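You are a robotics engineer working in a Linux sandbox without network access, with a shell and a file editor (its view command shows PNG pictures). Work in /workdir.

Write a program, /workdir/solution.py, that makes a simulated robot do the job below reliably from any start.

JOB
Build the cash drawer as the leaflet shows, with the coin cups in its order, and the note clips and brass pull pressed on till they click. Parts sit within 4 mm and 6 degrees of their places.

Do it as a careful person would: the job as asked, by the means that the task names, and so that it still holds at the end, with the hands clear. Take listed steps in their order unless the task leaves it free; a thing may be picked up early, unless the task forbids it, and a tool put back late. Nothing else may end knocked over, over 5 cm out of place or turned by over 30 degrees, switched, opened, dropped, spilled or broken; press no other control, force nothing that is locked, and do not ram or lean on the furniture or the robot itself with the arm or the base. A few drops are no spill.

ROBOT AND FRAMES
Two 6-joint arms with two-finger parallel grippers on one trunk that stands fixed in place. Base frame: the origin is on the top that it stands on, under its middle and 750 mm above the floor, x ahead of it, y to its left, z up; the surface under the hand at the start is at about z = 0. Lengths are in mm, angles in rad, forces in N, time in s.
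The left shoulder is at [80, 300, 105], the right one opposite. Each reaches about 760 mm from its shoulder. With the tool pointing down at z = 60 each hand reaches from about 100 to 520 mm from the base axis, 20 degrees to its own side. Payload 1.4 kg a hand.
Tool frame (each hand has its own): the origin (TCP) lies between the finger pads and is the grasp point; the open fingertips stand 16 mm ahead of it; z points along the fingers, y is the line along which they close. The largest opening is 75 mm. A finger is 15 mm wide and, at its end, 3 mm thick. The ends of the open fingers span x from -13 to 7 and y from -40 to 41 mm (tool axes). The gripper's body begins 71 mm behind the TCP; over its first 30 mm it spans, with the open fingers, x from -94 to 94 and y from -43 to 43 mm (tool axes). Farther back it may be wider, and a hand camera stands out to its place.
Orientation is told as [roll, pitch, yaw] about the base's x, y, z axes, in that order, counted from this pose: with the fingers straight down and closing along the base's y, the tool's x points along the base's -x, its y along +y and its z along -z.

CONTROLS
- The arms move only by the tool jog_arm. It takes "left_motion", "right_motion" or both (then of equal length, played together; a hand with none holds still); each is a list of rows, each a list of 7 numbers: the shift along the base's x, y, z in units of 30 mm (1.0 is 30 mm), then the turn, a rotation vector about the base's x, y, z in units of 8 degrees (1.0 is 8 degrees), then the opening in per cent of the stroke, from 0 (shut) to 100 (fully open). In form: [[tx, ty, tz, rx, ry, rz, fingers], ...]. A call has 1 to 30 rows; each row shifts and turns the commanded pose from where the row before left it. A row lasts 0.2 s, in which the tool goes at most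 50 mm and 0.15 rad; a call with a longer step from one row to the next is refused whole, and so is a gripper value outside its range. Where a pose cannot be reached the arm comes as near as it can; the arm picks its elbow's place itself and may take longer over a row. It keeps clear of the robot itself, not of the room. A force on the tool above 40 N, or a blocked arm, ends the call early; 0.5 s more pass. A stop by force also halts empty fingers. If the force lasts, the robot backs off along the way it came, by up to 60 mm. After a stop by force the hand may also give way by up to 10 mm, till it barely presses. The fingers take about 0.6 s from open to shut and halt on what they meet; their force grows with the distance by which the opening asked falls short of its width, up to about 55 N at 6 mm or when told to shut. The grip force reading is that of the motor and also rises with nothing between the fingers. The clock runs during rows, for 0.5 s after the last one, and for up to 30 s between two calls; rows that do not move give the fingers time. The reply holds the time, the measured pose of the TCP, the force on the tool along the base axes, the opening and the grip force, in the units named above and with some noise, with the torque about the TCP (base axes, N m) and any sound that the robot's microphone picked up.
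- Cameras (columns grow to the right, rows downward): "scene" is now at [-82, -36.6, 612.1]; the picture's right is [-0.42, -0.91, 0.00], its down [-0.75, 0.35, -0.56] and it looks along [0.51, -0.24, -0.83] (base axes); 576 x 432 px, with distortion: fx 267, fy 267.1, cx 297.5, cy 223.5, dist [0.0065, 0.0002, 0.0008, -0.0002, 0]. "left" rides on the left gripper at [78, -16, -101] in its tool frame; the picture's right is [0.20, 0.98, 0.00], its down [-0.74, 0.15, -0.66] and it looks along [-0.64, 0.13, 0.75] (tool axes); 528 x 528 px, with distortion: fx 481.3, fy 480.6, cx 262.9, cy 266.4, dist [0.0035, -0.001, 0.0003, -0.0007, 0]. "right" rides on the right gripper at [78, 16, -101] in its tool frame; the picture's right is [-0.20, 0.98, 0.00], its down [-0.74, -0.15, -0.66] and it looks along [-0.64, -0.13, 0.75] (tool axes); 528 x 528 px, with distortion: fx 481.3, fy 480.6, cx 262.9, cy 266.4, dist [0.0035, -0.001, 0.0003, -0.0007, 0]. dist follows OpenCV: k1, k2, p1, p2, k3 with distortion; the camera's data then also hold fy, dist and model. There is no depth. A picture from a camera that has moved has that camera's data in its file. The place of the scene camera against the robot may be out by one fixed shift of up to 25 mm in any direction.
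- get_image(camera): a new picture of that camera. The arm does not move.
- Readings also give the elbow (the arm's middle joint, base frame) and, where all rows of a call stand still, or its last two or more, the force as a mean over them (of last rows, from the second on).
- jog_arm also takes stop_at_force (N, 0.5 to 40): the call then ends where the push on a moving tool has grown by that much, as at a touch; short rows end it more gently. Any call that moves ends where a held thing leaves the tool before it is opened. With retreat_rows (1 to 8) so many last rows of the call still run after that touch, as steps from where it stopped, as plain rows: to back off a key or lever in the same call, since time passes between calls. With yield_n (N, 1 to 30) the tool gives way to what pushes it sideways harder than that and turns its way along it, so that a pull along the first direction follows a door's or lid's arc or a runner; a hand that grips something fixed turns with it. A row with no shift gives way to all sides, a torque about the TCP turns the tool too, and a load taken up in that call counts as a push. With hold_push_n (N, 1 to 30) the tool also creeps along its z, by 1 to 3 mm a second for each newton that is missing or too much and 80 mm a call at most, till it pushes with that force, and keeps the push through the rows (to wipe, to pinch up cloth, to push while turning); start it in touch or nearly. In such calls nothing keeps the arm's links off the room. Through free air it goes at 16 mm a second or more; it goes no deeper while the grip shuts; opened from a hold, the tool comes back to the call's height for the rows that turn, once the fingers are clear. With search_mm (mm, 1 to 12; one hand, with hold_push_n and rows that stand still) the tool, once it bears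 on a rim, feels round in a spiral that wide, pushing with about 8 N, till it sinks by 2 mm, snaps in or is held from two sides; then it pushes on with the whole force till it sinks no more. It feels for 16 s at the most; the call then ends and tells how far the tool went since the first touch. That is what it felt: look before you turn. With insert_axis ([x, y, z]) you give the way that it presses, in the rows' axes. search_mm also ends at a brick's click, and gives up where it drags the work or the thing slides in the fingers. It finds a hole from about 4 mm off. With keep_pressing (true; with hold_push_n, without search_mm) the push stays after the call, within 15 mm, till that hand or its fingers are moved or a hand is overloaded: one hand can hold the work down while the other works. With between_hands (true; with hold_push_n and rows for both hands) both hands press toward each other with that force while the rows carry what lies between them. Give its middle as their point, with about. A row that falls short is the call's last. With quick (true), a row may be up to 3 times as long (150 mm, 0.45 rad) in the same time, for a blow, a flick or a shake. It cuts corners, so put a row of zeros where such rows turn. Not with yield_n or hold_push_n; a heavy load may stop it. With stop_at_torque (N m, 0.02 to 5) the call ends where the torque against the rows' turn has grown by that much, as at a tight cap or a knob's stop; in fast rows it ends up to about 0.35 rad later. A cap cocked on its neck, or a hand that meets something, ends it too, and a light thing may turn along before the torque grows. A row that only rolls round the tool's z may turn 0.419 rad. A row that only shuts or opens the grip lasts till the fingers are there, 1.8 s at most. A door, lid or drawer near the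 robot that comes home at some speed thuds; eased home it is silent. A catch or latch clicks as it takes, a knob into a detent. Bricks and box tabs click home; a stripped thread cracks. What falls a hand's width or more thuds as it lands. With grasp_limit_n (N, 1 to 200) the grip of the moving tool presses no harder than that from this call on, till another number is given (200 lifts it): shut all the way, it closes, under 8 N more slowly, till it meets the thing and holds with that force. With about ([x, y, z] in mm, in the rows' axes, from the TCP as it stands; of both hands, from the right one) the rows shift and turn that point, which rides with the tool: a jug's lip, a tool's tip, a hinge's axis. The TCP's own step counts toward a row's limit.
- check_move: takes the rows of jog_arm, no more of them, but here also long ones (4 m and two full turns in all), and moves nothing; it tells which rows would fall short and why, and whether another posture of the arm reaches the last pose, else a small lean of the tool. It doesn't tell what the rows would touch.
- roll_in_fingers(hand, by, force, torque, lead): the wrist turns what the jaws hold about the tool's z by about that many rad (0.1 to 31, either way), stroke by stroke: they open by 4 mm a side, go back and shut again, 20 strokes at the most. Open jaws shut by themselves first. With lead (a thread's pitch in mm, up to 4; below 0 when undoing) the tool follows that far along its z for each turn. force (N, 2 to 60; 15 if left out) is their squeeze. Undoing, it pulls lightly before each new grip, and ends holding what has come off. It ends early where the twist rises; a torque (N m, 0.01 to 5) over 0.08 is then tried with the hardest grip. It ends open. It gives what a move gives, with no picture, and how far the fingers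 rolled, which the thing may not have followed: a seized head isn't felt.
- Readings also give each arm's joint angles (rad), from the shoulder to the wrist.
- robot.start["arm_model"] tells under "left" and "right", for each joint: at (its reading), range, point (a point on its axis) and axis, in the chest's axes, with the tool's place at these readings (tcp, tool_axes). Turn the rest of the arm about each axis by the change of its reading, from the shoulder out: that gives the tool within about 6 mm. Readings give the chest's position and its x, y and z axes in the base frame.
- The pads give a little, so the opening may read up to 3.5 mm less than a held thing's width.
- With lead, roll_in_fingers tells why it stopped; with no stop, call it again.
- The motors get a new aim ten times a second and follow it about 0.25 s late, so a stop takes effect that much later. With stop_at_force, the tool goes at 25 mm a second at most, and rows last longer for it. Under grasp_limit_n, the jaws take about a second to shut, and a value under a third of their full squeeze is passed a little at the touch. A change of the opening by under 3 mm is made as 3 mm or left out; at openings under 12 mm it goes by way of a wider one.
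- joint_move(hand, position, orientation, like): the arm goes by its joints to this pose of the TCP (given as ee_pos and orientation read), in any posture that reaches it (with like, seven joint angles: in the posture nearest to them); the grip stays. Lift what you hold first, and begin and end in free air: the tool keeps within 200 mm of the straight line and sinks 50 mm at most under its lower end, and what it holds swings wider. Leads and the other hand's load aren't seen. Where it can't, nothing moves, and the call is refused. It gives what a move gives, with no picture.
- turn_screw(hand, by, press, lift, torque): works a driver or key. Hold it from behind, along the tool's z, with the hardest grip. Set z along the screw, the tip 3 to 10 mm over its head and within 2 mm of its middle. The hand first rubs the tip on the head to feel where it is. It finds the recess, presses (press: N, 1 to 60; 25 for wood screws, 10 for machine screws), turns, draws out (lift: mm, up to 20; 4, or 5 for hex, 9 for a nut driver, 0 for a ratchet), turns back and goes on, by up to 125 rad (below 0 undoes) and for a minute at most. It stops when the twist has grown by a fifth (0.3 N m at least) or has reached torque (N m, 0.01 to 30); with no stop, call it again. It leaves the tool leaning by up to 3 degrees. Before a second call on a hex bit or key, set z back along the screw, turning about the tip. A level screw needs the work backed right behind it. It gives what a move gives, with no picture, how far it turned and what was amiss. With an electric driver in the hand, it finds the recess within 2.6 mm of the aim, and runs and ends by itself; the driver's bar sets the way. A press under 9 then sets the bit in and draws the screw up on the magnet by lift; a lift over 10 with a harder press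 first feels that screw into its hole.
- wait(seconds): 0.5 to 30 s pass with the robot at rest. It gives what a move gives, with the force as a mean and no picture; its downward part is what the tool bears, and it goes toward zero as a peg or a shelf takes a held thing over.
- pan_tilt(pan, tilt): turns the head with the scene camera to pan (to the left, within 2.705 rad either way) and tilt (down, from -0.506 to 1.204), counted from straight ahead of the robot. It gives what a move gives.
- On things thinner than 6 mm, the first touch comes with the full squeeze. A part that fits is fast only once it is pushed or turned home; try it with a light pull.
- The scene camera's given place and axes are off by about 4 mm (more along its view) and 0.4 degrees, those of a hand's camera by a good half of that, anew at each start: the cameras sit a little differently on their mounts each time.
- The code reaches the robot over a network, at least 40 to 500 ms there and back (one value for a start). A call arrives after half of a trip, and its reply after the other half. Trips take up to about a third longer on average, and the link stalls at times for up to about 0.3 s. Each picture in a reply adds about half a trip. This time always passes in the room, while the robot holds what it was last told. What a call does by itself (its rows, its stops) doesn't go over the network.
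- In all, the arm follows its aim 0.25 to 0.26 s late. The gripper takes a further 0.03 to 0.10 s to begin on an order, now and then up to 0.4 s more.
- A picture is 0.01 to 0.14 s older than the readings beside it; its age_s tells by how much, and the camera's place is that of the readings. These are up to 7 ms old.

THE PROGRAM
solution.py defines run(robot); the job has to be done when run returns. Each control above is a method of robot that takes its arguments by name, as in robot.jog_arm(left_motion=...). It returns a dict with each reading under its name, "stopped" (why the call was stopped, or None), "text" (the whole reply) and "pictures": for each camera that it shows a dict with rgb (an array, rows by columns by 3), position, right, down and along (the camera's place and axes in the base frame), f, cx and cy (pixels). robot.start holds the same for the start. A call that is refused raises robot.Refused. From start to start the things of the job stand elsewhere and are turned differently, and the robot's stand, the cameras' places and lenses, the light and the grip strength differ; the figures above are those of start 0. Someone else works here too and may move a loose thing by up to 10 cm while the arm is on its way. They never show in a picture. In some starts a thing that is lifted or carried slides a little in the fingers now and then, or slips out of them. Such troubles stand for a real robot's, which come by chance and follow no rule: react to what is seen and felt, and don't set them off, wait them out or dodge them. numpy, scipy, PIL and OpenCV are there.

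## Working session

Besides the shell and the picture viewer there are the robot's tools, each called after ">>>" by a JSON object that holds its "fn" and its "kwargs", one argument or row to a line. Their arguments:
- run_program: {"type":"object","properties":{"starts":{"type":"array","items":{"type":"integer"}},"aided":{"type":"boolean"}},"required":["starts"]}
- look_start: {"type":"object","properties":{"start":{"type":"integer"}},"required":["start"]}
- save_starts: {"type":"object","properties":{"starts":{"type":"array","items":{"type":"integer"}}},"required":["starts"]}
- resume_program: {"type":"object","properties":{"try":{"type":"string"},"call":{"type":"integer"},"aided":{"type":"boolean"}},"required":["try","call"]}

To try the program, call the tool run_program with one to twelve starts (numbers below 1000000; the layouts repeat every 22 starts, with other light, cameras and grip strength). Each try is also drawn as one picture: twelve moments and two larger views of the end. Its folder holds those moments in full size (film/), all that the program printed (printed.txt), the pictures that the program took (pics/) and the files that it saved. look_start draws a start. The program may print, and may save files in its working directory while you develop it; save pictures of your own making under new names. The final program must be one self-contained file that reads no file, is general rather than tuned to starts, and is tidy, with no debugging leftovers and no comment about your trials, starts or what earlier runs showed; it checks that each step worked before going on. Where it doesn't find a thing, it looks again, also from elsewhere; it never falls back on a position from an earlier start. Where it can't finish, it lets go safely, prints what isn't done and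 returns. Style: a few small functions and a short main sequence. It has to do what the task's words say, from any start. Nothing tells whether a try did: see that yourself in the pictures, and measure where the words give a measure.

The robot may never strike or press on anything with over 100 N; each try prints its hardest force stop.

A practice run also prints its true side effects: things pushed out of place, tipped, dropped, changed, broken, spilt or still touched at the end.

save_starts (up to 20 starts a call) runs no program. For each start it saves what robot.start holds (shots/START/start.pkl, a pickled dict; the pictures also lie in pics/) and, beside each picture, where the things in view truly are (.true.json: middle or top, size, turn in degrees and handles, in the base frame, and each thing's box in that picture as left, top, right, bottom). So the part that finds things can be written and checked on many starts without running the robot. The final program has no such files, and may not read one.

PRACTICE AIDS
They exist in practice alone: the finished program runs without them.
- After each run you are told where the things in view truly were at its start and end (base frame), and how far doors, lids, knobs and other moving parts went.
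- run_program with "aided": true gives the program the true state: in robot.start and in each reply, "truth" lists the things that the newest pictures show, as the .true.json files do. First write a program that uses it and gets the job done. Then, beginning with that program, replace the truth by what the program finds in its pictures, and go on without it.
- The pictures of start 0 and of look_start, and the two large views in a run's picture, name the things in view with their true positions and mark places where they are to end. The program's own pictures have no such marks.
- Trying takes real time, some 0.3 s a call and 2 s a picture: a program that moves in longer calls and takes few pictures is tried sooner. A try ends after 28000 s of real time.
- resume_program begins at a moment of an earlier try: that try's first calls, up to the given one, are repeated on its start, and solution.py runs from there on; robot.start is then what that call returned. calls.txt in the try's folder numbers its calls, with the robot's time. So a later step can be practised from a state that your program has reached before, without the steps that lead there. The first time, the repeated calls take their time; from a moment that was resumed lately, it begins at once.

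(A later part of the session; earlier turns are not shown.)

View /workdir/tmp/a.png

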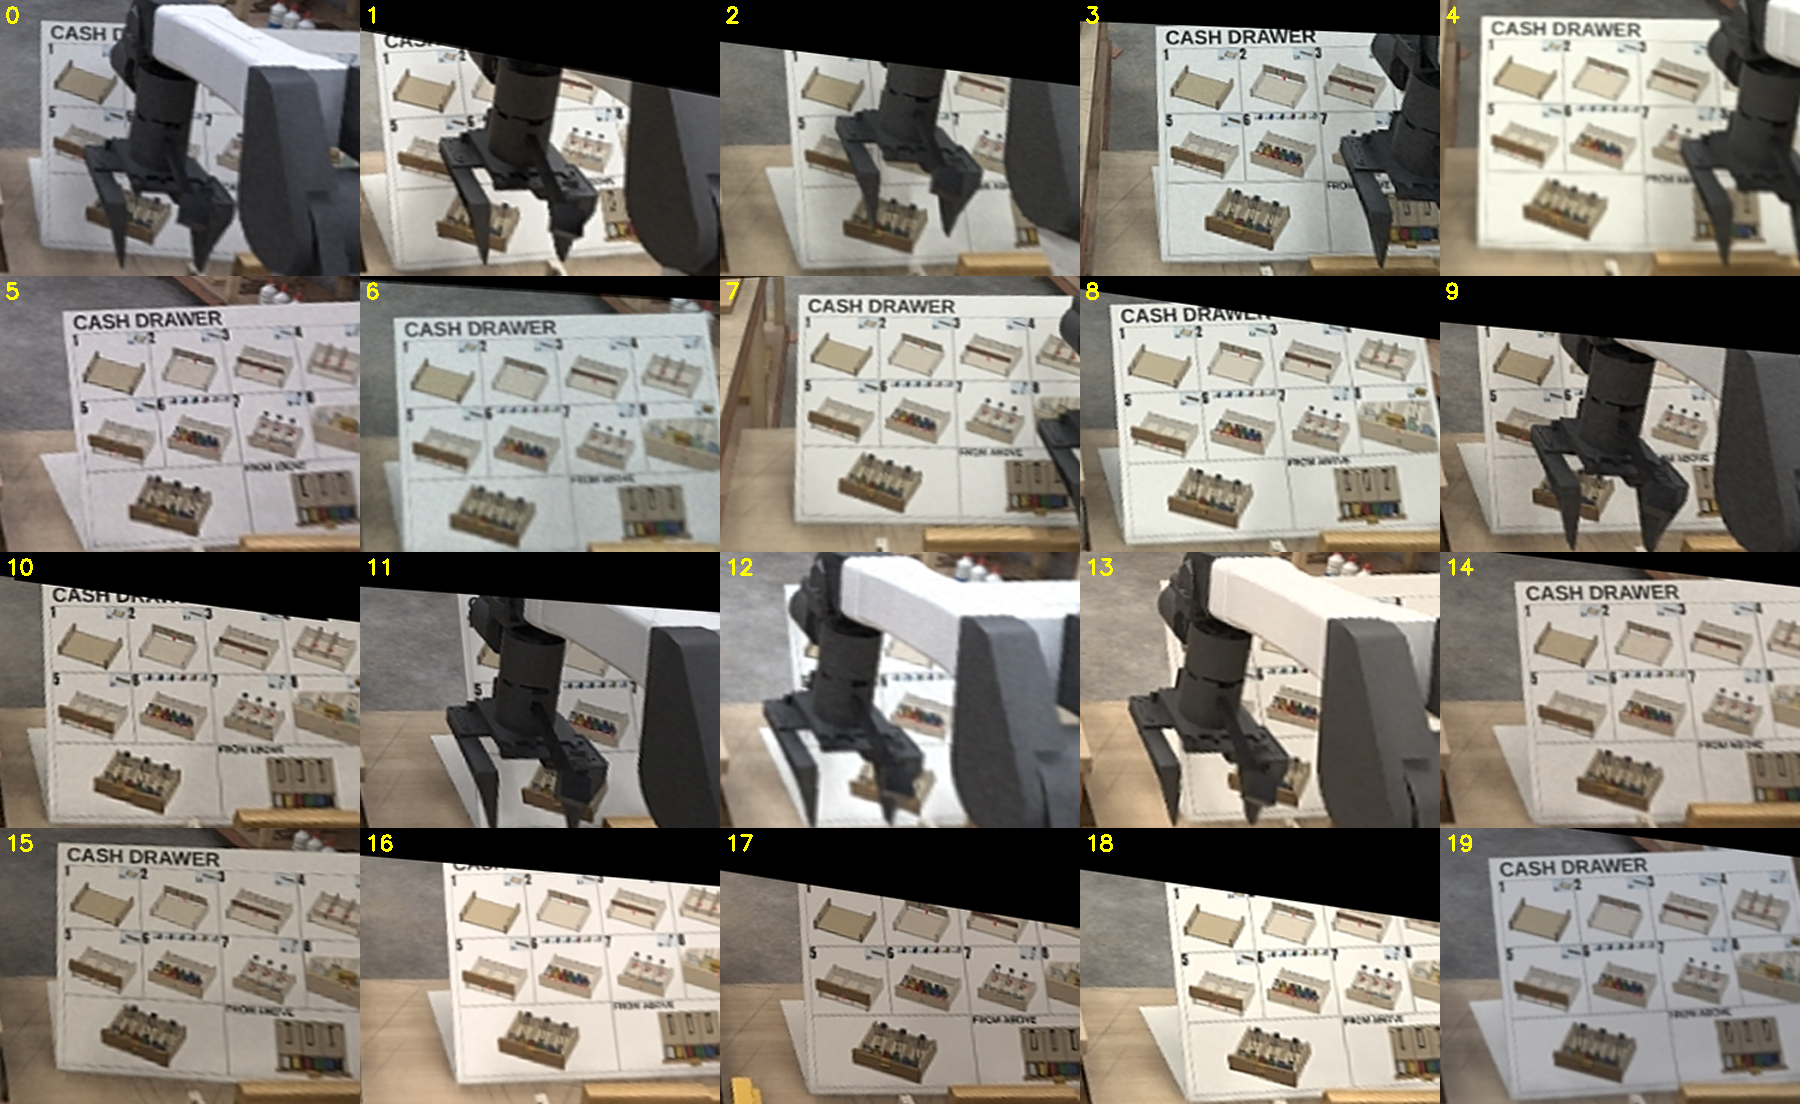

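```bash
cd /workdir; ls -la; cat kin.py; cat ex.py; cat solution.py
```

```text
total 108
drwxr-xr-x  8 agent agent  4096 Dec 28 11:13 .
drwxr-xr-x 22 root  root   4096 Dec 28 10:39 ..
drwxr-xr-x  2 agent agent  4096 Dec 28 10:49 __pycache__
-rw-r--r--  1 agent agent  4101 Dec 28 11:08 ba.py
-rw-r--r--  1 agent agent  2938 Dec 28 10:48 ex.py
-rw-r--r--  1 agent agent  6365 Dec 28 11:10 geo.py
-rw-r--r--  1 agent agent  2144 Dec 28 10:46 kin.py
-rw-r--r--  1 agent agent   963 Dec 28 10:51 mont.py
drwxr-xr-x  2 agent agent  4096 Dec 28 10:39 pics
drwxr-xr-x  7 agent agent  4096 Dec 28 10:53 runs
drwxr-xr-x 22 agent agent  4096 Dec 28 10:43 shots
-rw-r--r--  1 agent agent  1201 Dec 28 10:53 solution.py
drwxr-xr-x  3 agent agent  4096 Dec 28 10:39 start0
-rw-r--r--  1 agent agent  1293 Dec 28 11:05 t1.py
-rw-r--r--  1 agent agent   599 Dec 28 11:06 t2.py
-rw-r--r--  1 agent agent  1127 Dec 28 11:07 t3.py
-rw-r--r--  1 agent agent   518 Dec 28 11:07 t4.py
-rw-r--r--  1 agent agent   794 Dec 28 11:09 t5.py
-rw-r--r--  1 agent agent  2098 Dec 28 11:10 t6.py
-rw-r--r--  1 agent agent  1351 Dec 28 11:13 t7.py
drwxr-xr-x  2 agent agent  4096 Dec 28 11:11 tmp
-rw-r--r--  1 agent agent 10371 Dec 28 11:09 vis.py
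import numpy as np, pickle
from scipy.spatial.transform import Rotation as Rot
class Arm:
    def __init__(s,m,chest=(0,0,105)):
        s.idx=[0,1,3,4,5,6]
        s.at=np.array(m['at'])[s.idx]; s.rng=np.array(m['range'])[s.idx]
        s.pt=np.array(m['point'])[s.idx]+chest; s.ax=np.array(m['axis'])[s.idx]
        s.ax/=np.linalg.norm(s.ax,axis=1)[:,None]
        s.tcp=np.array(m['tcp'])+chest; s.R=np.array(m['tool_axes']).T
    def fk(s,q,jac=False):
        R=np.eye(3);t=np.zeros(3);A=[];P=[]
        for i in range(6):
            A.append(R@s.ax[i]);P.append(R@s.pt[i]+t)
            Ri=Rot.from_rotvec(s.ax[i]*(q[i]-s.at[i])).as_matrix()
            t=R@(s.pt[i]-Ri@s.pt[i])+t;R=R@Ri
        p=R@s.tcp+t
        if jac:
            J=np.array([np.r_[np.cross(a,p-c),a] for a,c in zip(A,P)]).T
            return p,R@s.R,J,P
        return p,R@s.R
    def ik(s,p,R,q=None,clip=True):
        q=(s.at if q is None else q).copy()
        for _ in range(60):
            p0,R1,J,_=s.fk(q,True)
            e=np.r_[p-p0,Rot.from_matrix(R@R1.T).as_rotvec()*200]
            if np.linalg.norm(e)<0.05: break
            J[3:]*=200
            dq=np.linalg.solve(J.T@J+25*np.eye(6),J.T@e)
            q+=dq*min(1,0.4/np.abs(dq).max())
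            if clip:q=np.clip(q,s.rng[:,0],s.rng[:,1])
        return q,np.linalg.norm(e)
R0=np.diag([-1.,1,-1])
def E(r,p,y): return Rot.from_euler('xyz',[r,p,y]).as_matrix()@R0
if __name__=='__main__':
    d=pickle.load(open('shots/0/start.pkl','rb'))
    a=Arm(d['arm_model']['right'])
    print(a.fk(np.array([0.339, 0.044, 1.396, 1.257, 1.702, 0.283])))
    print(E(0.007, -0.464, 0.025))
    np.set_printoptions(precision=2,suppress=True)
    print('wrist pitch joint for tool down; rows z, cols r (from joint-1 axis)')
    rs=[100,140,180,220,260,300,340,380,420,460,500,540]
    print('   ',rs)
    for z in [0,20,40,60,80,100,120,140,160,180,200]:
        o=[]
        for r in rs:
            q,e=a.ik(np.array([60+r,-300,z]),E(0,0,0),clip=False)
            o.append('%5.2f%s'%(q[3],' ' if (e<1 and (q>=a.rng[:,0]).all() and (q<=a.rng[:,1]).all()) else '*'))
        print('%3d'%z,' '.join(o))
"""exploration helpers"""
from kin import *
import pickle
DEAD=np.array([6,18,12,12,12,11])/1000
CAM={'left':(np.array([78,-16,-101.]),np.array([[0.20,0.98,0],[-0.74,0.15,-0.66],[-0.64,0.13,0.75]]).T),
     'right':(np.array([78,16,-101.]),np.array([[-0.20,0.98,0],[-0.74,-0.15,-0.66],[-0.64,-0.13,0.75]]).T)}
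class Hand:
    def __init__(s,robot,h):
        s.robot,s.h=robot,h; s.a=Arm(robot.start['arm_model'][h]); s.g=100
        s.r=robot.start; s.qc=s.q(); s.log=[]
    def q(s): return np.array(s.r[s.h+'_joint angles'])[s.a.idx]
    def path(s,qs,**kw):
        rows=[];p,R=s.a.fk(s.qc)
        for q in qs:
            p1,R1=s.a.fk(q)
            rows.append(list((p1-p)/30)+list(np.degrees(Rot.from_matrix(R1@R.T).as_rotvec())/8)+[s.g]);p,R=p1,R1
        for i in range(0,len(rows),30):
            s.r=s.robot.jog_arm(**{s.h+'_motion':rows[i:i+30]},**kw)
            if s.r['stopped']: print('STOP',s.r['stopped'])
        s.qc=qs[-1]
    def goq(s,q,step=25):
        p0,R0_=s.a.fk(s.qc);p1,R1=s.a.fk(q)
        n=int(max(1,np.ceil(np.linalg.norm(p1-p0)/step*1.2),np.ceil(np.abs(q-s.qc).sum()/0.13)))
        s.path([s.qc+(q-s.qc)*(i+1)/n for i in range(n)])
    def solve(s,p,R):
        p=np.array(p,float)
        b=s.a.pt[0]; az=np.arctan2(p[1]-b[1],p[0]-b[0])*s.a.ax[0][2]
        best=None
        for q6 in (0,1.2,-1.2):
            q,e=s.a.ik(p,R,np.array([az,0.3,1.5,1.2,1.57,q6]))
            if best is None or e<best[1]-0.1: best=(q,e)
            if e<0.1:break
        return best
    def go(s,p,R):
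        q,e=s.solve(p,R)
        if e>1: print('unreachable',s.h,p,e); return False
        s.goq(q); return True
    def lookpose(s,t,az,el,d,roll=0):
        """camera looks at t from azimuth az (direction of view), elevation el"""
        az,el=np.radians([az,el])
        v=np.array([np.cos(az)*np.cos(el),np.sin(az)*np.cos(el),-np.sin(el)])
        R=E(0,0,0); R=Rot.from_euler('y',el-np.radians(58)).as_matrix()@R
        R=Rot.from_euler('z',az).as_matrix()@R
        R=Rot.from_rotvec(v*np.radians(roll)).as_matrix()@R
        c=np.array(t)-v*d
        return c-R@(CAM[s.h][0]*[1,0.5,1]),R
    def look(s,t,az,el,d,tag='',zmin=85,hop=True):
        p,R=s.lookpose(t,az,el,d)
        tips=[p+R@np.array([0,y,16]) for y in(-41,41)]
        q,e=s.solve(p,R)
        if e>1 or min(x[2] for x in tips)<zmin: print('skip',tag,t,az,el,d,round(e),round(min(x[2] for x in tips))); return
        lo=min((s.a.fk(s.qc+(q-s.qc)*u)[0][2]) for u in np.linspace(0,1,10))
        if lo<zmin+10:
            m=(q+s.qc)/2; m[1]-=0.25; s.goq(m)
        s.goq(q); s.robot.wait(seconds=0.5)
        return s.snap(tag)
    def snap(s,tag=''):
        s.r=s.robot.wait(seconds=0.5)
        r=s.robot.get_image(camera=s.h)
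        s.log.append(dict(tag=tag,h=s.h,pic=r['pictures'][s.h],q=s.q(),qc=s.qc.copy(),r={k:v for k,v in s.r.items() if k not in('pictures','text')},truth=r.get('truth')))
        return r['pictures'][s.h]
import sys; sys.path.insert(0,'/workdir')
from ex import *
def run(robot):
    R=Hand(robot,'right');L=Hand(robot,'left')
    L.go([330,420,150],E(0,0,0))
    # front of start 1 stands loose, its back towards the robot... look at it from several sides
    R.go([330,-330,150],E(0,0,0))
    for t,az,el,d in [([150,-570,35],-150,40,230),([150,-570,35],-120,50,230),([150,-570,60],-90,75,220),([141,-500,35],-140,45,260),([135,-570,35],-50,45,230),([135,-570,35],-20,40,250),([141,-439,45],-150,50,230),([141,-439,45],-30,50,230),
        ([330,-7,13],0,55,220),([330,-7,13],90,55,220),([330,-7,13],45,55,220),([330,-7,13],130,60,220),([365,-7,13],90,80,200),([330,-7,13],-40,55,220)]:
        R.look(t,az,el,d,'r',zmin=60)
    R.go([330,-200,140],E(0,0,0))
    R.go([330,-215,100],E(0,0,0))
    for g in (100,75,50,25,0):
        R.g=g; R.path([R.qc]*4); R.snap('g%d'%g)
    # arm error survey over the case
    R.g=100
    rng=np.random.default_rng(0)
    for k in range(40):
        t=[339+rng.uniform(-90,90),-215+rng.choice([-110,110]),30]
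        R.look(t,rng.uniform(-100,130),rng.uniform(45,75),rng.uniform(220,330),'cal',zmin=95)
    pickle.dump((R.log+L.log,robot.start),open('log.pkl','wb'))
```

```bash
cd /workdir; cat vis.py; cat geo.py
```

```text
import numpy as np, cv2
from scipy.spatial import ConvexHull
from scipy.spatial.transform import Rotation as Rot

def frame(p=(0,0,0),R=None):
    T=np.eye(4); T[:3,3]=p
    if R is not None: T[:3,:3]=R
    return T
def rot(axis,a):
    v=np.zeros(3); v['xyz'.index(axis)]=a
    return cv2.Rodrigues(v)[0]
def inv(T): return frame(-T[:3,:3].T@T[:3,3],T[:3,:3].T)
def apply(T,P): return np.asarray(P,float)@T[:3,:3].T+T[:3,3]
def twist(x): return frame(x[:3],cv2.Rodrigues(np.array(x[3:],float))[0])
def untwist(T): return np.r_[T[:3,3],Rot.from_matrix(T[:3,:3]).as_rotvec()]
def box(x0,x1,y0,y1,z0,z1): return np.array([[x,y,z] for x in(x0,x1) for y in(y0,y1) for z in(z0,z1)],float)

class Shape:
    def __init__(s,solids,marks=()):
        s.solids=[np.array(v,float) for v in solids]; s.planes=[]; ends=[]; off=0
        for v in s.solids:
            eq=ConvexHull(v).equations
            eq=eq[np.unique(np.round(eq,3)+0.0,axis=0,return_index=True)[1]]
            s.planes.append(eq)
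            on=(np.abs(v@eq[:,:3].T+eq[:,3])<2e-2).astype(int)
            ends+=[(i+off,j+off) for i,j in zip(*np.nonzero(np.triu(on@on.T,1)>=2))]
            off+=len(v)
        s.n_solid_edges=len(ends)
        for m in marks:
            ends+=[(off+i,off+(i+1)%len(m)) for i in range(len(m))]; off+=len(m)
        s.verts=np.vstack(s.solids+[np.array(m,float) for m in marks]); s.ends=np.array(ends)
    def samples(s,step):
        a,b=s.verts[s.ends[:,0]],s.verts[s.ends[:,1]]
        n=np.maximum(1,np.round(np.linalg.norm(b-a,axis=1)/step)).astype(int)
        e=np.repeat(np.arange(len(n)),n)
        t=(np.arange(n.sum())-np.repeat(np.cumsum(n)-n,n)+0.5)/n[e]
        return a[e]+(b-a)[e]*t[:,None],((b-a)/n[:,None])[e]/2,e,t

class Cam:
    def __init__(s,pic):
        s.rgb=pic['rgb']; s.h,s.w=s.rgb.shape[:2]
        s.f=np.array([pic['f'],pic.get('fy',pic['f'])]); s.c=np.array([pic['cx'],pic['cy']])
        K=np.array([[s.f[0],0,s.c[0]],[0,s.f[1],s.c[1]],[0,0,1]])
        m=cv2.initUndistortRectifyMap(K,np.array(pic.get('dist',np.zeros(5)),float),None,K,(s.w,s.h),cv2.CV_32FC1)
        s.rgb=cv2.remap(s.rgb,*m,cv2.INTER_CUBIC,borderMode=cv2.BORDER_REPLICATE)
        u,_,vt=np.linalg.svd(np.array([pic['right'],pic['down'],pic['along']],float).T)
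        s.told=frame(pic['position'],u@vt); s.T=s.told.copy()
        g=np.log(s.rgb.astype(np.float32)+20)
        s.im=g@np.array([[.33,.33,.33],[1,0,-1],[.7,-1.4,.7]],np.float32).T
        s.mask=np.ones((s.h,s.w),np.uint8); s._maps={}
    def pix(s,Pc): return Pc[...,:2]/np.maximum(Pc[...,2:],1)*s.f+s.c
    def project(s,P): return s.pix(apply(inv(s.T),P))
    def rays(s,uv): return np.c_[(np.atleast_2d(uv)-s.c)/s.f,np.ones(len(np.atleast_2d(uv)))]
    def ground(s,uv,z=0):
        d=s.rays(uv)@s.T[:3,:3].T
        return s.T[:3,3]+d*((z-s.T[2,3])/d[:,2:])
    def free(s,uv):
        u,v=np.round(uv).astype(int).T
        ok=(u>2)&(v>2)&(u<s.w-3)&(v<s.h-3)
        return ok&(s.mask[np.clip(v,0,s.h-1),np.clip(u,0,s.w-1)]>0)

def cast(cam,bodies,uv):
    """bodies: (shape, pose in camera frame). Returns depth, normal and body index under each pixel."""
    d=cam.rays(uv); depth=np.full(len(d),1e5); nor=np.zeros((len(d),3)); who=np.full(len(d),-1)
    for k,(sh,T) in enumerate(bodies):
        for v,eq in zip(sh.solids,sh.planes):
            vc=apply(T,v)
            if vc[:,2].max()<5: continue
            if vc[:,2].min()>5:
                px=cam.pix(vc); lo,hi=px.min(0),px.max(0)
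                i=np.nonzero((uv[:,0]>=lo[0])&(uv[:,0]<=hi[0])&(uv[:,1]>=lo[1])&(uv[:,1]<=hi[1]))[0]
            else: i=np.arange(len(d))
            if not len(i): continue
            n=eq[:,:3]@T[:3,:3].T; dn=d[i]@n.T
            t=(n@T[:3,3]-eq[:,3])/np.where(np.abs(dn)<1e-9,1e-9,dn)
            tin=np.where(dn<0,t,-1e9); j=tin.argmax(1); t0=tin.max(1)
            hit=(t0<np.where(dn>=0,t,1e9).min(1))&(t0>0)&(t0<depth[i])
            i=i[hit]; depth[i]=t0[hit]; nor[i]=n[j[hit]]; who[i]=k
    return depth,nor,who

def outline(cam,bodies,which,px=10):
    """Visible edge points of the chosen bodies."""
    out=[]
    for k in which:
        sh,T=bodies[k]
        P,D,e,t=sh.samples(px*np.median(np.linalg.norm(apply(T,sh.verts),axis=1))/cam.f[0])
        Pc=apply(T,P); uv=cam.pix(Pc); tan=cam.pix(apply(T,P+D))-uv; ln=np.linalg.norm(tan,axis=1)
        ok=(Pc[:,2]>20)&cam.free(uv)&(ln>0.8)
        out.append(np.c_[P,Pc,uv,tan,e,t,np.full(len(e),k),e>=sh.n_solid_edges][ok])
    o=np.vstack(out); Pc,uv,tan=o[:,3:6],o[:,6:8],o[:,8:10]
    ln=np.linalg.norm(tan,axis=1); n=tan[:,::-1]*[1,-1]/ln[:,None]; N=len(o)
    offs=np.array([0,-.7,.7,-3,3])
    q=(uv[None]+offs[:,None,None]*n[None]).reshape(-1,2)
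    depth,nor,who=cast(cam,bodies,q)
    X=(cam.rays(q)*depth[:,None]).reshape(5,N,3); depth=depth.reshape(5,N); nor=nor.reshape(5,N,3); who=who.reshape(5,N)
    def differ(a,b):
        return (who[a]!=who[b])|((who[a]>=0)&(((nor[a]*nor[b]).sum(1)<0.85)|(np.abs(((X[a]-X[b])*nor[a]).sum(1))>1.2)))
    mark=o[:,13]>0
    ok=(depth[0]>Pc[:,2]-0.5)&(differ(1,2)|mark)&((who[1]==o[:,12])|(who[2]==o[:,12]))
    w=np.minimum(1,ln/(px/2))*np.where(differ(1,3)|differ(2,4),0.3,1)
    key=np.round(np.c_[uv/2,np.abs(n[:,0])*3]).astype(int)
    first=np.zeros(N,bool); idx=np.nonzero(ok)[0]; first[idx[np.unique(key[idx],axis=0,return_index=True)[1]]]=True
    ok&=first
    return dict(P=o[ok,:3],Pc=Pc[ok],uv=uv[ok],tan=tan[ok],n=n[ok],w=w[ok],e=o[ok,10].astype(int),t=o[ok,11],body=o[ok,12].astype(int),who=who[1:3,ok].T,nor=nor[1:3,ok].transpose(1,0,2))

def profiles(cam,o,reach,step=0.5):
    """Edge strength along the normal of each point."""
    s=np.arange(-reach-1,reach+1.01,step); a=np.linspace(-.8,.8,5)
    q=(o['uv'][:,None,None]+s[None,:,None,None]*o['n'][:,None,None]+a[None,None,:,None]*o['tan'][:,None,None]).astype(np.float32)
    N=len(q); q=q.reshape(N,-1,2)
    v=cv2.remap(cam.im,q,None,cv2.INTER_LINEAR,borderMode=cv2.BORDER_REPLICATE).reshape(N,len(s),5,3).mean(2)
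    m=cv2.remap(cam.mask,q,None,cv2.INTER_NEAREST).reshape(N,len(s),5).min(2)
    k=int(round(1/step))
    g=np.linalg.norm(v[:,2*k:]-v[:,:-2*k],axis=2)*m[:,k:-k]
    return s[k:-k],g

def peaks(s,g,top=4):
    a,b,c=g[:,:-2],g[:,1:-1],g[:,2:]
    h=np.where((b>a)&(b>=c)&(a>0)&(c>0),b,0)
    x=s[1:-1]+(s[1]-s[0])*0.5*(a-c)/np.minimum(a-2*b+c,-1e-9)
    i=np.argsort(-h,axis=1)[:,:top]
    h=np.take_along_axis(h,i,1)
    return np.where(h>0,np.take_along_axis(x,i,1),0),h

def pixel_jac(cam,Pc,n):
    """d(offset along n)/d(point in camera frame)"""
    nf=n*cam.f/Pc[:,2:]
    return np.c_[nf,-(nf*Pc[:,:2]).sum(1)/Pc[:,2]]
def twist_jac(g,P): return np.c_[g,np.cross(P,g)]

def draw(cam,o,scale=1,flip=True):
    im=cv2.resize(cam.rgb,None,fx=scale,fy=scale,interpolation=cv2.INTER_CUBIC)
    im[cv2.resize(cam.mask,None,fx=scale,fy=scale,interpolation=cv2.INTER_NEAREST)==0]//=2
    for uv,t,w in zip(o['uv'],o['tan'],o['w']):
        a,b=[tuple(np.round(((uv+k*t*.6+.5)*scale-.5)*16).astype(int)) for k in(-1,1)]
        cv2.line(im,a,b,(0,255,0) if w>.5 else (0,160,255),1,cv2.LINE_AA,4)
    return im[::-1,::-1] if flip else im

BINS=12
def edge_maps(cam,blur):
    """Edge strength by direction, spread by `blur` pixels, zero on average and zero where masked."""
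    if 'raw' not in cam._maps:
        im=cv2.GaussianBlur(cam.im,(0,0),0.8)
        gx,gy=cv2.Sobel(im,-1,1,0,ksize=1),cv2.Sobel(im,-1,0,1,ksize=1)
        raw=[]
        for k in range(BINS):
            c,s=np.cos(k*np.pi/BINS),np.sin(k*np.pi/BINS)
            y,x=np.mgrid[-5:6,-5:6]
            ker=np.exp(-((x*c+y*s)/0.6)**2/2-((y*c-x*s)/3)**2/2).astype(np.float32)
            raw.append(np.sqrt(cv2.transform(cv2.filter2D(gx*float(c)+gy*float(s),-1,ker/ker.sum())**2,np.ones((1,3),np.float32))))
        raw=np.array(raw); top=raw.max(0)
        raw=raw**2/(raw**2+0.07**2)*(raw/(top+1e-6))**6*cam.mask
        cam._maps['raw']=raw.astype(np.float32)
    if blur not in cam._maps:
        out=np.zeros((BINS,cam.h+2,cam.w+2),np.float32); m=cam.mask.astype(np.float32)
        for k,r in enumerate(cam._maps['raw']):
            if blur>=2: r=cv2.dilate(r,np.ones((blur//2*2+1,)*2,np.uint8))
            if blur: r=cv2.GaussianBlur(r,(0,0),blur*0.6)
            size=(20+6*blur,)*2
            out[k,1:-1,1:-1]=(r-0.7*cv2.blur(r*m,size)/(cv2.blur(m,size)+1e-3))*m
        cam._maps[blur]=out
    return cam._maps[blur]

def score_poses(cam,Ts,P,D,w,blur):
    """Edge score of points P with directions D under each camera-frame pose in Ts."""
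    maps=edge_maps(cam,blur); Ts=Ts.astype(np.float32); out=[]
    Ph=np.r_[np.c_[P,np.ones(len(P))],np.c_[P+D,np.ones(len(P))]].astype(np.float32).T
    for i in range(0,len(Ts),500):
        X=Ts[i:i+500,:3]@Ph; z=np.maximum(X[:,2],1)
        u=X[:,0]/z*np.float32(cam.f[0])+np.float32(cam.c[0]); v=X[:,1]/z*np.float32(cam.f[1])+np.float32(cam.c[1]); N=len(P)
        k=np.rint(np.arctan2(u[:,N:]-u[:,:N],v[:,:N]-v[:,N:])*np.float32(BINS/np.pi)).astype(int)%BINS
        out.append(maps[k,np.clip(v[:,:N]+1.5,0,cam.h+1).astype(int),np.clip(u[:,:N]+1.5,0,cam.w+1).astype(int)]@w)
    return np.concatenate(out)

def twists(X):
    T=np.tile(np.eye(4),(len(X),1,1)); T[:,:3,3]=X[:,:3]; T[:,:3,:3]=Rot.from_rotvec(X[:,3:]).as_matrix(); return T

def anneal(score,dim,blurs,first=4000,keep=40,kids=25,seed=0):
    """Maximise score(unit normal samples, blur), coarse to fine."""
    rng=np.random.default_rng(seed); X=rng.normal(size=(first,dim)); X[0]=0; step=0.35
    for b in blurs:
        X=X[np.argsort(-score(X,b))[:keep]]
        X=np.r_[X,(X[:,None]+rng.normal(size=(len(X),kids,dim))*step*rng.uniform(.2,1.3,(len(X),kids,1))).reshape(-1,dim)]
        step*=0.72
    s=score(X,blurs[-1]); return X[s.argmax()],s.max()

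def finger(side,g):
    def ring(z,x0,x1,t0,t1): return [[x,side*(g/2+t),z] for x in(x0,x1) for t in(t0,t1)]
    return [ring(13,-5.3,5.6,0,1.6)+ring(-14.5,-26,6,0,6.6),ring(-14.5,-26,6,0,6.6)+ring(-51,-55,6.3,2,21.5),ring(-51,-55,6.3,2,21.5)+ring(-64,-65,6.3,2,24)]
def gripper(g): return Shape(finger(1,g)+finger(-1,g)+[box(-94,14,-70,70,-80,-68)])
def hand_mask(cam,M,g,grow=5):
    m=np.ones((cam.h,cam.w),np.uint8)
    for v in gripper(g).solids:
        Pc=apply(inv(M),v); Pc[:,2]=np.maximum(Pc[:,2],10)
        cv2.fillConvexPoly(m,cv2.convexHull(np.round(cam.pix(Pc)).astype(np.int32)),0)
    return cv2.erode(m,np.ones((2*grow+1,)*2,np.uint8))
from vis import *
G=dict(W=147,Wi=135,H=60,F=8,xf=-103.5,xb=111.5,g0=86.65,g1=99.35,gd=140,r0=-45.8,r1=-39.2,
       tn=4,tw=6,tH=60,tH2=56,tx=-108.4,tt=4.4,tn2=2.4,tc=141,
       cl=69.5,cw=15,ch=11.5,cg=1.3,cw2=15,ch2=5.4,cg2=1,sl=68.3,sw=15,sh=11.5,sg=1.1,
       bg=46,bgw=3.3,bgd=2.1,bh=92,bhw=3.15,
       rn=46,rnw=3.5,rnz=-.5,
       dlow=11,dk0=-28,dk1=-12,dn=-36,dnw=3.55,dnz=-5.7,
       fn=25.7,fnz=30,fs=141,fsw=4.5,fsz=19,
       kx0=246,kx1=464,ky=95,cy=78,cyw=7,cz=16)
def prism(poly,y0,y1): return [[x,y,z] for x,z in poly for y in(y0,y1)]
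def mirror(solids): return solids+[np.array(s)*[1,-1,1] for s in solids]
def case(G=G):
    g=type('G',(),G)
    side=[box(g.xf,g.xb,g.gd,g.W,0,g.H),box(g.xf,g.r0,g.Wi,g.gd,g.F,g.H),box(g.r1,g.g0,g.Wi,g.gd,g.F,g.H),box(g.g1,g.xb,g.Wi,g.gd,g.F,g.H),
          [[g.xf,g.tc+s*g.tn,z] for s in(1,-1) for z in(0,g.tH2)]+[[-111.5,g.tc+s*g.tw,z] for s in(1,-1) for z in(0,g.tH2)],
          [[g.xf,g.tc+s*g.tn,g.tH2] for s in(1,-1)]+[[-111.5,g.tc+s*g.tw,g.tH2] for s in(1,-1)]+[[g.xf,g.tc+s*g.tn2,g.tH] for s in(1,-1)]+[[g.tx,g.tc+s*g.tt,g.tH] for s in(1,-1)],
          box(-g.sl,g.sl,g.W+g.sg,g.W+g.sg+g.sw,0,g.sh)]
    return Shape([box(g.xf,g.xb,-g.gd,g.gd,0,g.F),box(g.xb+g.cg,g.xb+g.cg+g.cw,-g.cl,g.cl,0,g.ch),box(g.xf-g.cg2-g.cw2,g.xf-g.cg2,-g.cl,g.cl,0,g.ch2)]+mirror(side))
def back(G=G):
    g=type('G',(),G)
    return Shape([box(-g.bgd,6,-139,139,-26,26),box(-6,-g.bgd,-g.bg+g.bgw,g.bg-g.bgw,-26,26)]+mirror([box(-6,-g.bgd,g.bg+g.bgw,139,-26,26)]),
                 [[[a*g.bhw,y+b*g.bhw,26] for a,b in((1,1),(1,-1),(-1,-1),(-1,1))] for y in(-g.bh,0,g.bh)])
def rail(G=G):
    g=type('G',(),G)
    return Shape([box(-3,3,-139,139,-17,g.rnz),box(-3,3,-g.rn+g.rnw,g.rn-g.rnw,g.rnz,17)]+mirror([box(-3,3,g.rn+g.rnw,139,g.rnz,17)]))
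def divider(G=G):
    g=type('G',(),G)
    return Shape([prism([(-96.5,-23),(g.dn-g.dnw,-23),(g.dn-g.dnw,g.dnz),(-96.5,g.dnz)],-3,3),prism([(96.5,-23),(g.dn+g.dnw,-23),(g.dn+g.dnw,g.dnz),(96.5,g.dnz)],-3,3),
                  prism([(-96.5,g.dnz),(96.5,g.dnz),(96.5,g.dlow),(-96.5,g.dlow)],-3,3),prism([(g.dk0,g.dlow),(96.5,g.dlow),(96.5,23),(g.dk1,23)],-3,3)])
def front(G=G):
    g=type('G',(),G)
    return Shape([box(-9,9,-158,158,-35,g.fnz)]+mirror([box(-9,9,g.fn,158,g.fnz,35)]),
                 [[[9,y+b*g.fsw,z] for z,b in((-35,1),(-35,-1),(g.fsz,-1),(g.fsz,1))] for y in(-g.fs,g.fs)])
def rack(G=G):
    g=type('G',(),G)
    return Shape([box(g.kx0,g.kx1,-g.ky,g.ky,0,6)]+mirror([box(g.kx0+4,g.kx1-4,g.cy-g.cyw,g.cy+g.cyw,6,g.cz)]))
def world(cx,cy,G=G,fr=None):
    ry=cy-345;dx=cx-339;Q=rot('z',-np.pi/2)
    return [(case(G),frame([cx,cy,0])),(back(G),frame([388+dx,ry,32])),(rail(G),frame([346+dx,ry,23])),(divider(G),frame([308+dx,ry,29],Q)),(divider(G),frame([270+dx,ry,29],Q)),
            (front(G),frame([440+dx,ry,41]) if fr is None else fr),(rack(G),frame([dx,ry,0]))]
MOUNT={}
def load(l):
    from kin import E
    c=Cam(l['pic']);h=l['h'];r=l['r']
    c.tool=frame(r[h+'_ee_pos'],E(*r[h+'_orientation']))
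    c.M=inv(c.tool)@c.told; c.M[:3,3]=[78.2,16.2 if h=='right' else -16.2,-101.3]
    c.tool=c.told@inv(c.M); c.g=r[h+'_grip_width']; c.hand=h; c.q=l['q']
    c.mask=hand_mask(c,c.M,c.g,12)
    return c
def wide(cam,T):
    import copy
    v=copy.copy(cam); v.w+=120;v.h+=120;v.c=cam.c+60;v.mask=np.ones((v.h,v.w),np.uint8);v.T=T;return v
def search_cam(c,W,sig=(4,4,4,.045,.045,.045),which=None):
    v=wide(c,c.T);B=[(s,inv(c.T)@T) for s,T in W]
    o=outline(v,B,which or range(len(W)),px=16)
    D=np.array([np.diff(W[b][0].verts[W[b][0].ends[e]],axis=0)[0]@B[b][1][:3,:3].T for b,e in zip(o['body'],o['e'])]);D/=np.linalg.norm(D,axis=1)[:,None]
    piv=frame(apply(inv(c.M),[-20,0,-40]));sig=np.array(sig)
    def sc(X,b): return score_poses(c,piv@twists(X*sig)@inv(piv),o['Pc'],D,o['w'],b)-0.25*(X**2).sum(1)
    x,s=anneal(sc,6,[10,10,6,6,4,4,2,2,1,1])
    c.T=c.T@inv(piv@twist(x*sig)@inv(piv)); return s/o['w'].sum(),x
def soft(x,h,pred,sig):
    """Expected offset and weight from candidate edges."""
    p=h**2/(h**2+.06**2)*np.minimum(h/(h.max(1,keepdims=True)+1e-9),1)**.5*np.exp(-.5*((x-pred[:,None])/sig)**2)
    t=p.sum(1); return (p*x).sum(1)/(t+1e-9),t/(t+.15)
def fit_cam(c,W,which=None,sched=((8,3),(5,1.5),(3,.8))):
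    for reach,sig in sched:
        B=[(s,inv(c.T)@T) for s,T in W]; o=outline(c,B,which or range(len(W)))
        x,h=peaks(*profiles(c,o,reach)); J=twist_jac(pixel_jac(c,o['Pc'],o['n']),o['Pc']); d=np.zeros(6)
        for it in range(8):
            y,w=soft(x,h,J@d,sig*(1.5-it/14)); w=w*o['w']
            d=np.linalg.solve(J.T@(J*w[:,None])+np.diag([.02]*3+[400]*3)*sig**2,J.T@(w*y))
        c.T=c.T@inv(twist(d))
    return o,w.sum()/o['w'].sum(),np.sqrt((w*(y-J@d)**2).sum()/w.sum())
G2=dict(ua=28,ub=21,uh=32,la=25,lb=18,wt=2,cr=3,tb=14,t0=25,t1=28,th=54,
        hx=8,hy=13,hz=16,pg=3,pl=10,wy=8,wz=6,wx=-20,rx=-80,rz=-48,rr=4,ry=13,
        pi=9,po=11,pt=2,pb=-16.5,pb2=-16.5,lx=-25,ly=25,
        ox0=456,ox1=472,oy=65,oz=52,bx0=408,bx1=424,by=25,bz=24,byc=0)
def ring(a,b,c,z): return np.array([[x,y,z] for x,y in((a,b-c),(a-c,b),(c-a,b),(-a,b-c),(-a,c-b),(c-a,-b),(a-c,-b),(a,c-b))])
def cup(G=G2):
    g=type('G',(),G)
    ot,it,ob,ib=ring(g.ua,g.ub,g.cr,g.uh),ring(g.ua-g.wt,g.ub-g.wt,g.cr-1,g.uh),ring(g.la,g.lb,g.cr,0),ring(g.la-g.wt,g.lb-g.wt,g.cr-1,0)
    return Shape([np.vstack([r[[i,(i+1)%8]] for r in(ot,it,ob,ib)]) for i in range(8)]+[box(g.t0,g.t1,-g.tb,g.tb,g.uh,g.th)])
def rod(a,b,r,n=4):
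    a,b=np.array(a,float),np.array(b,float);d=(b-a)/np.linalg.norm(b-a);u=np.cross(d,[0,1,0] if abs(d[1])<.9 else [1,0,0]);u/=np.linalg.norm(u);v=np.cross(d,u)
    return [p+r*(u*np.cos(t)+v*np.sin(t)) for p in(a,b) for t in np.arange(n)*2*np.pi/n]
def clip(G=G2):
    g=type('G',(),G)
    return Shape([box(-g.hx,g.hx,-g.hy,g.hy,0,g.hz),box(-g.pg,g.pg,-g.pg,g.pg,-g.pl,0),rod([g.rx,-g.ry,g.rz],[g.rx,g.ry,g.rz],g.rr,12)]+mirror([rod([-8,g.wy,g.wz],[g.wx,g.wy,g.wz],1),rod([g.wx,g.wy,g.wz],[g.rx,g.wy,g.rz],1)]))
def pull(G=G2):
    g=type('G',(),G)
    return Shape([box(-g.po,g.po,-g.ly,g.ly,0,g.pt),box(g.pi,g.po,-g.ly,g.ly,g.pb2,0),box(-g.po,-g.pi,-g.ly,g.ly,g.pb+g.pt,0),box(g.lx,-g.pi,-g.ly,g.ly,g.pb,g.pb+g.pt)])
def holders(G=G2):
    g=type('G',(),G)
    return Shape([box(g.ox0-339,g.ox1-339,315-g.oy,315+g.oy,0,g.oz),box(g.bx0-339,g.bx1-339,208+g.byc-g.by,208+g.byc+g.by,0,g.bz)])
```

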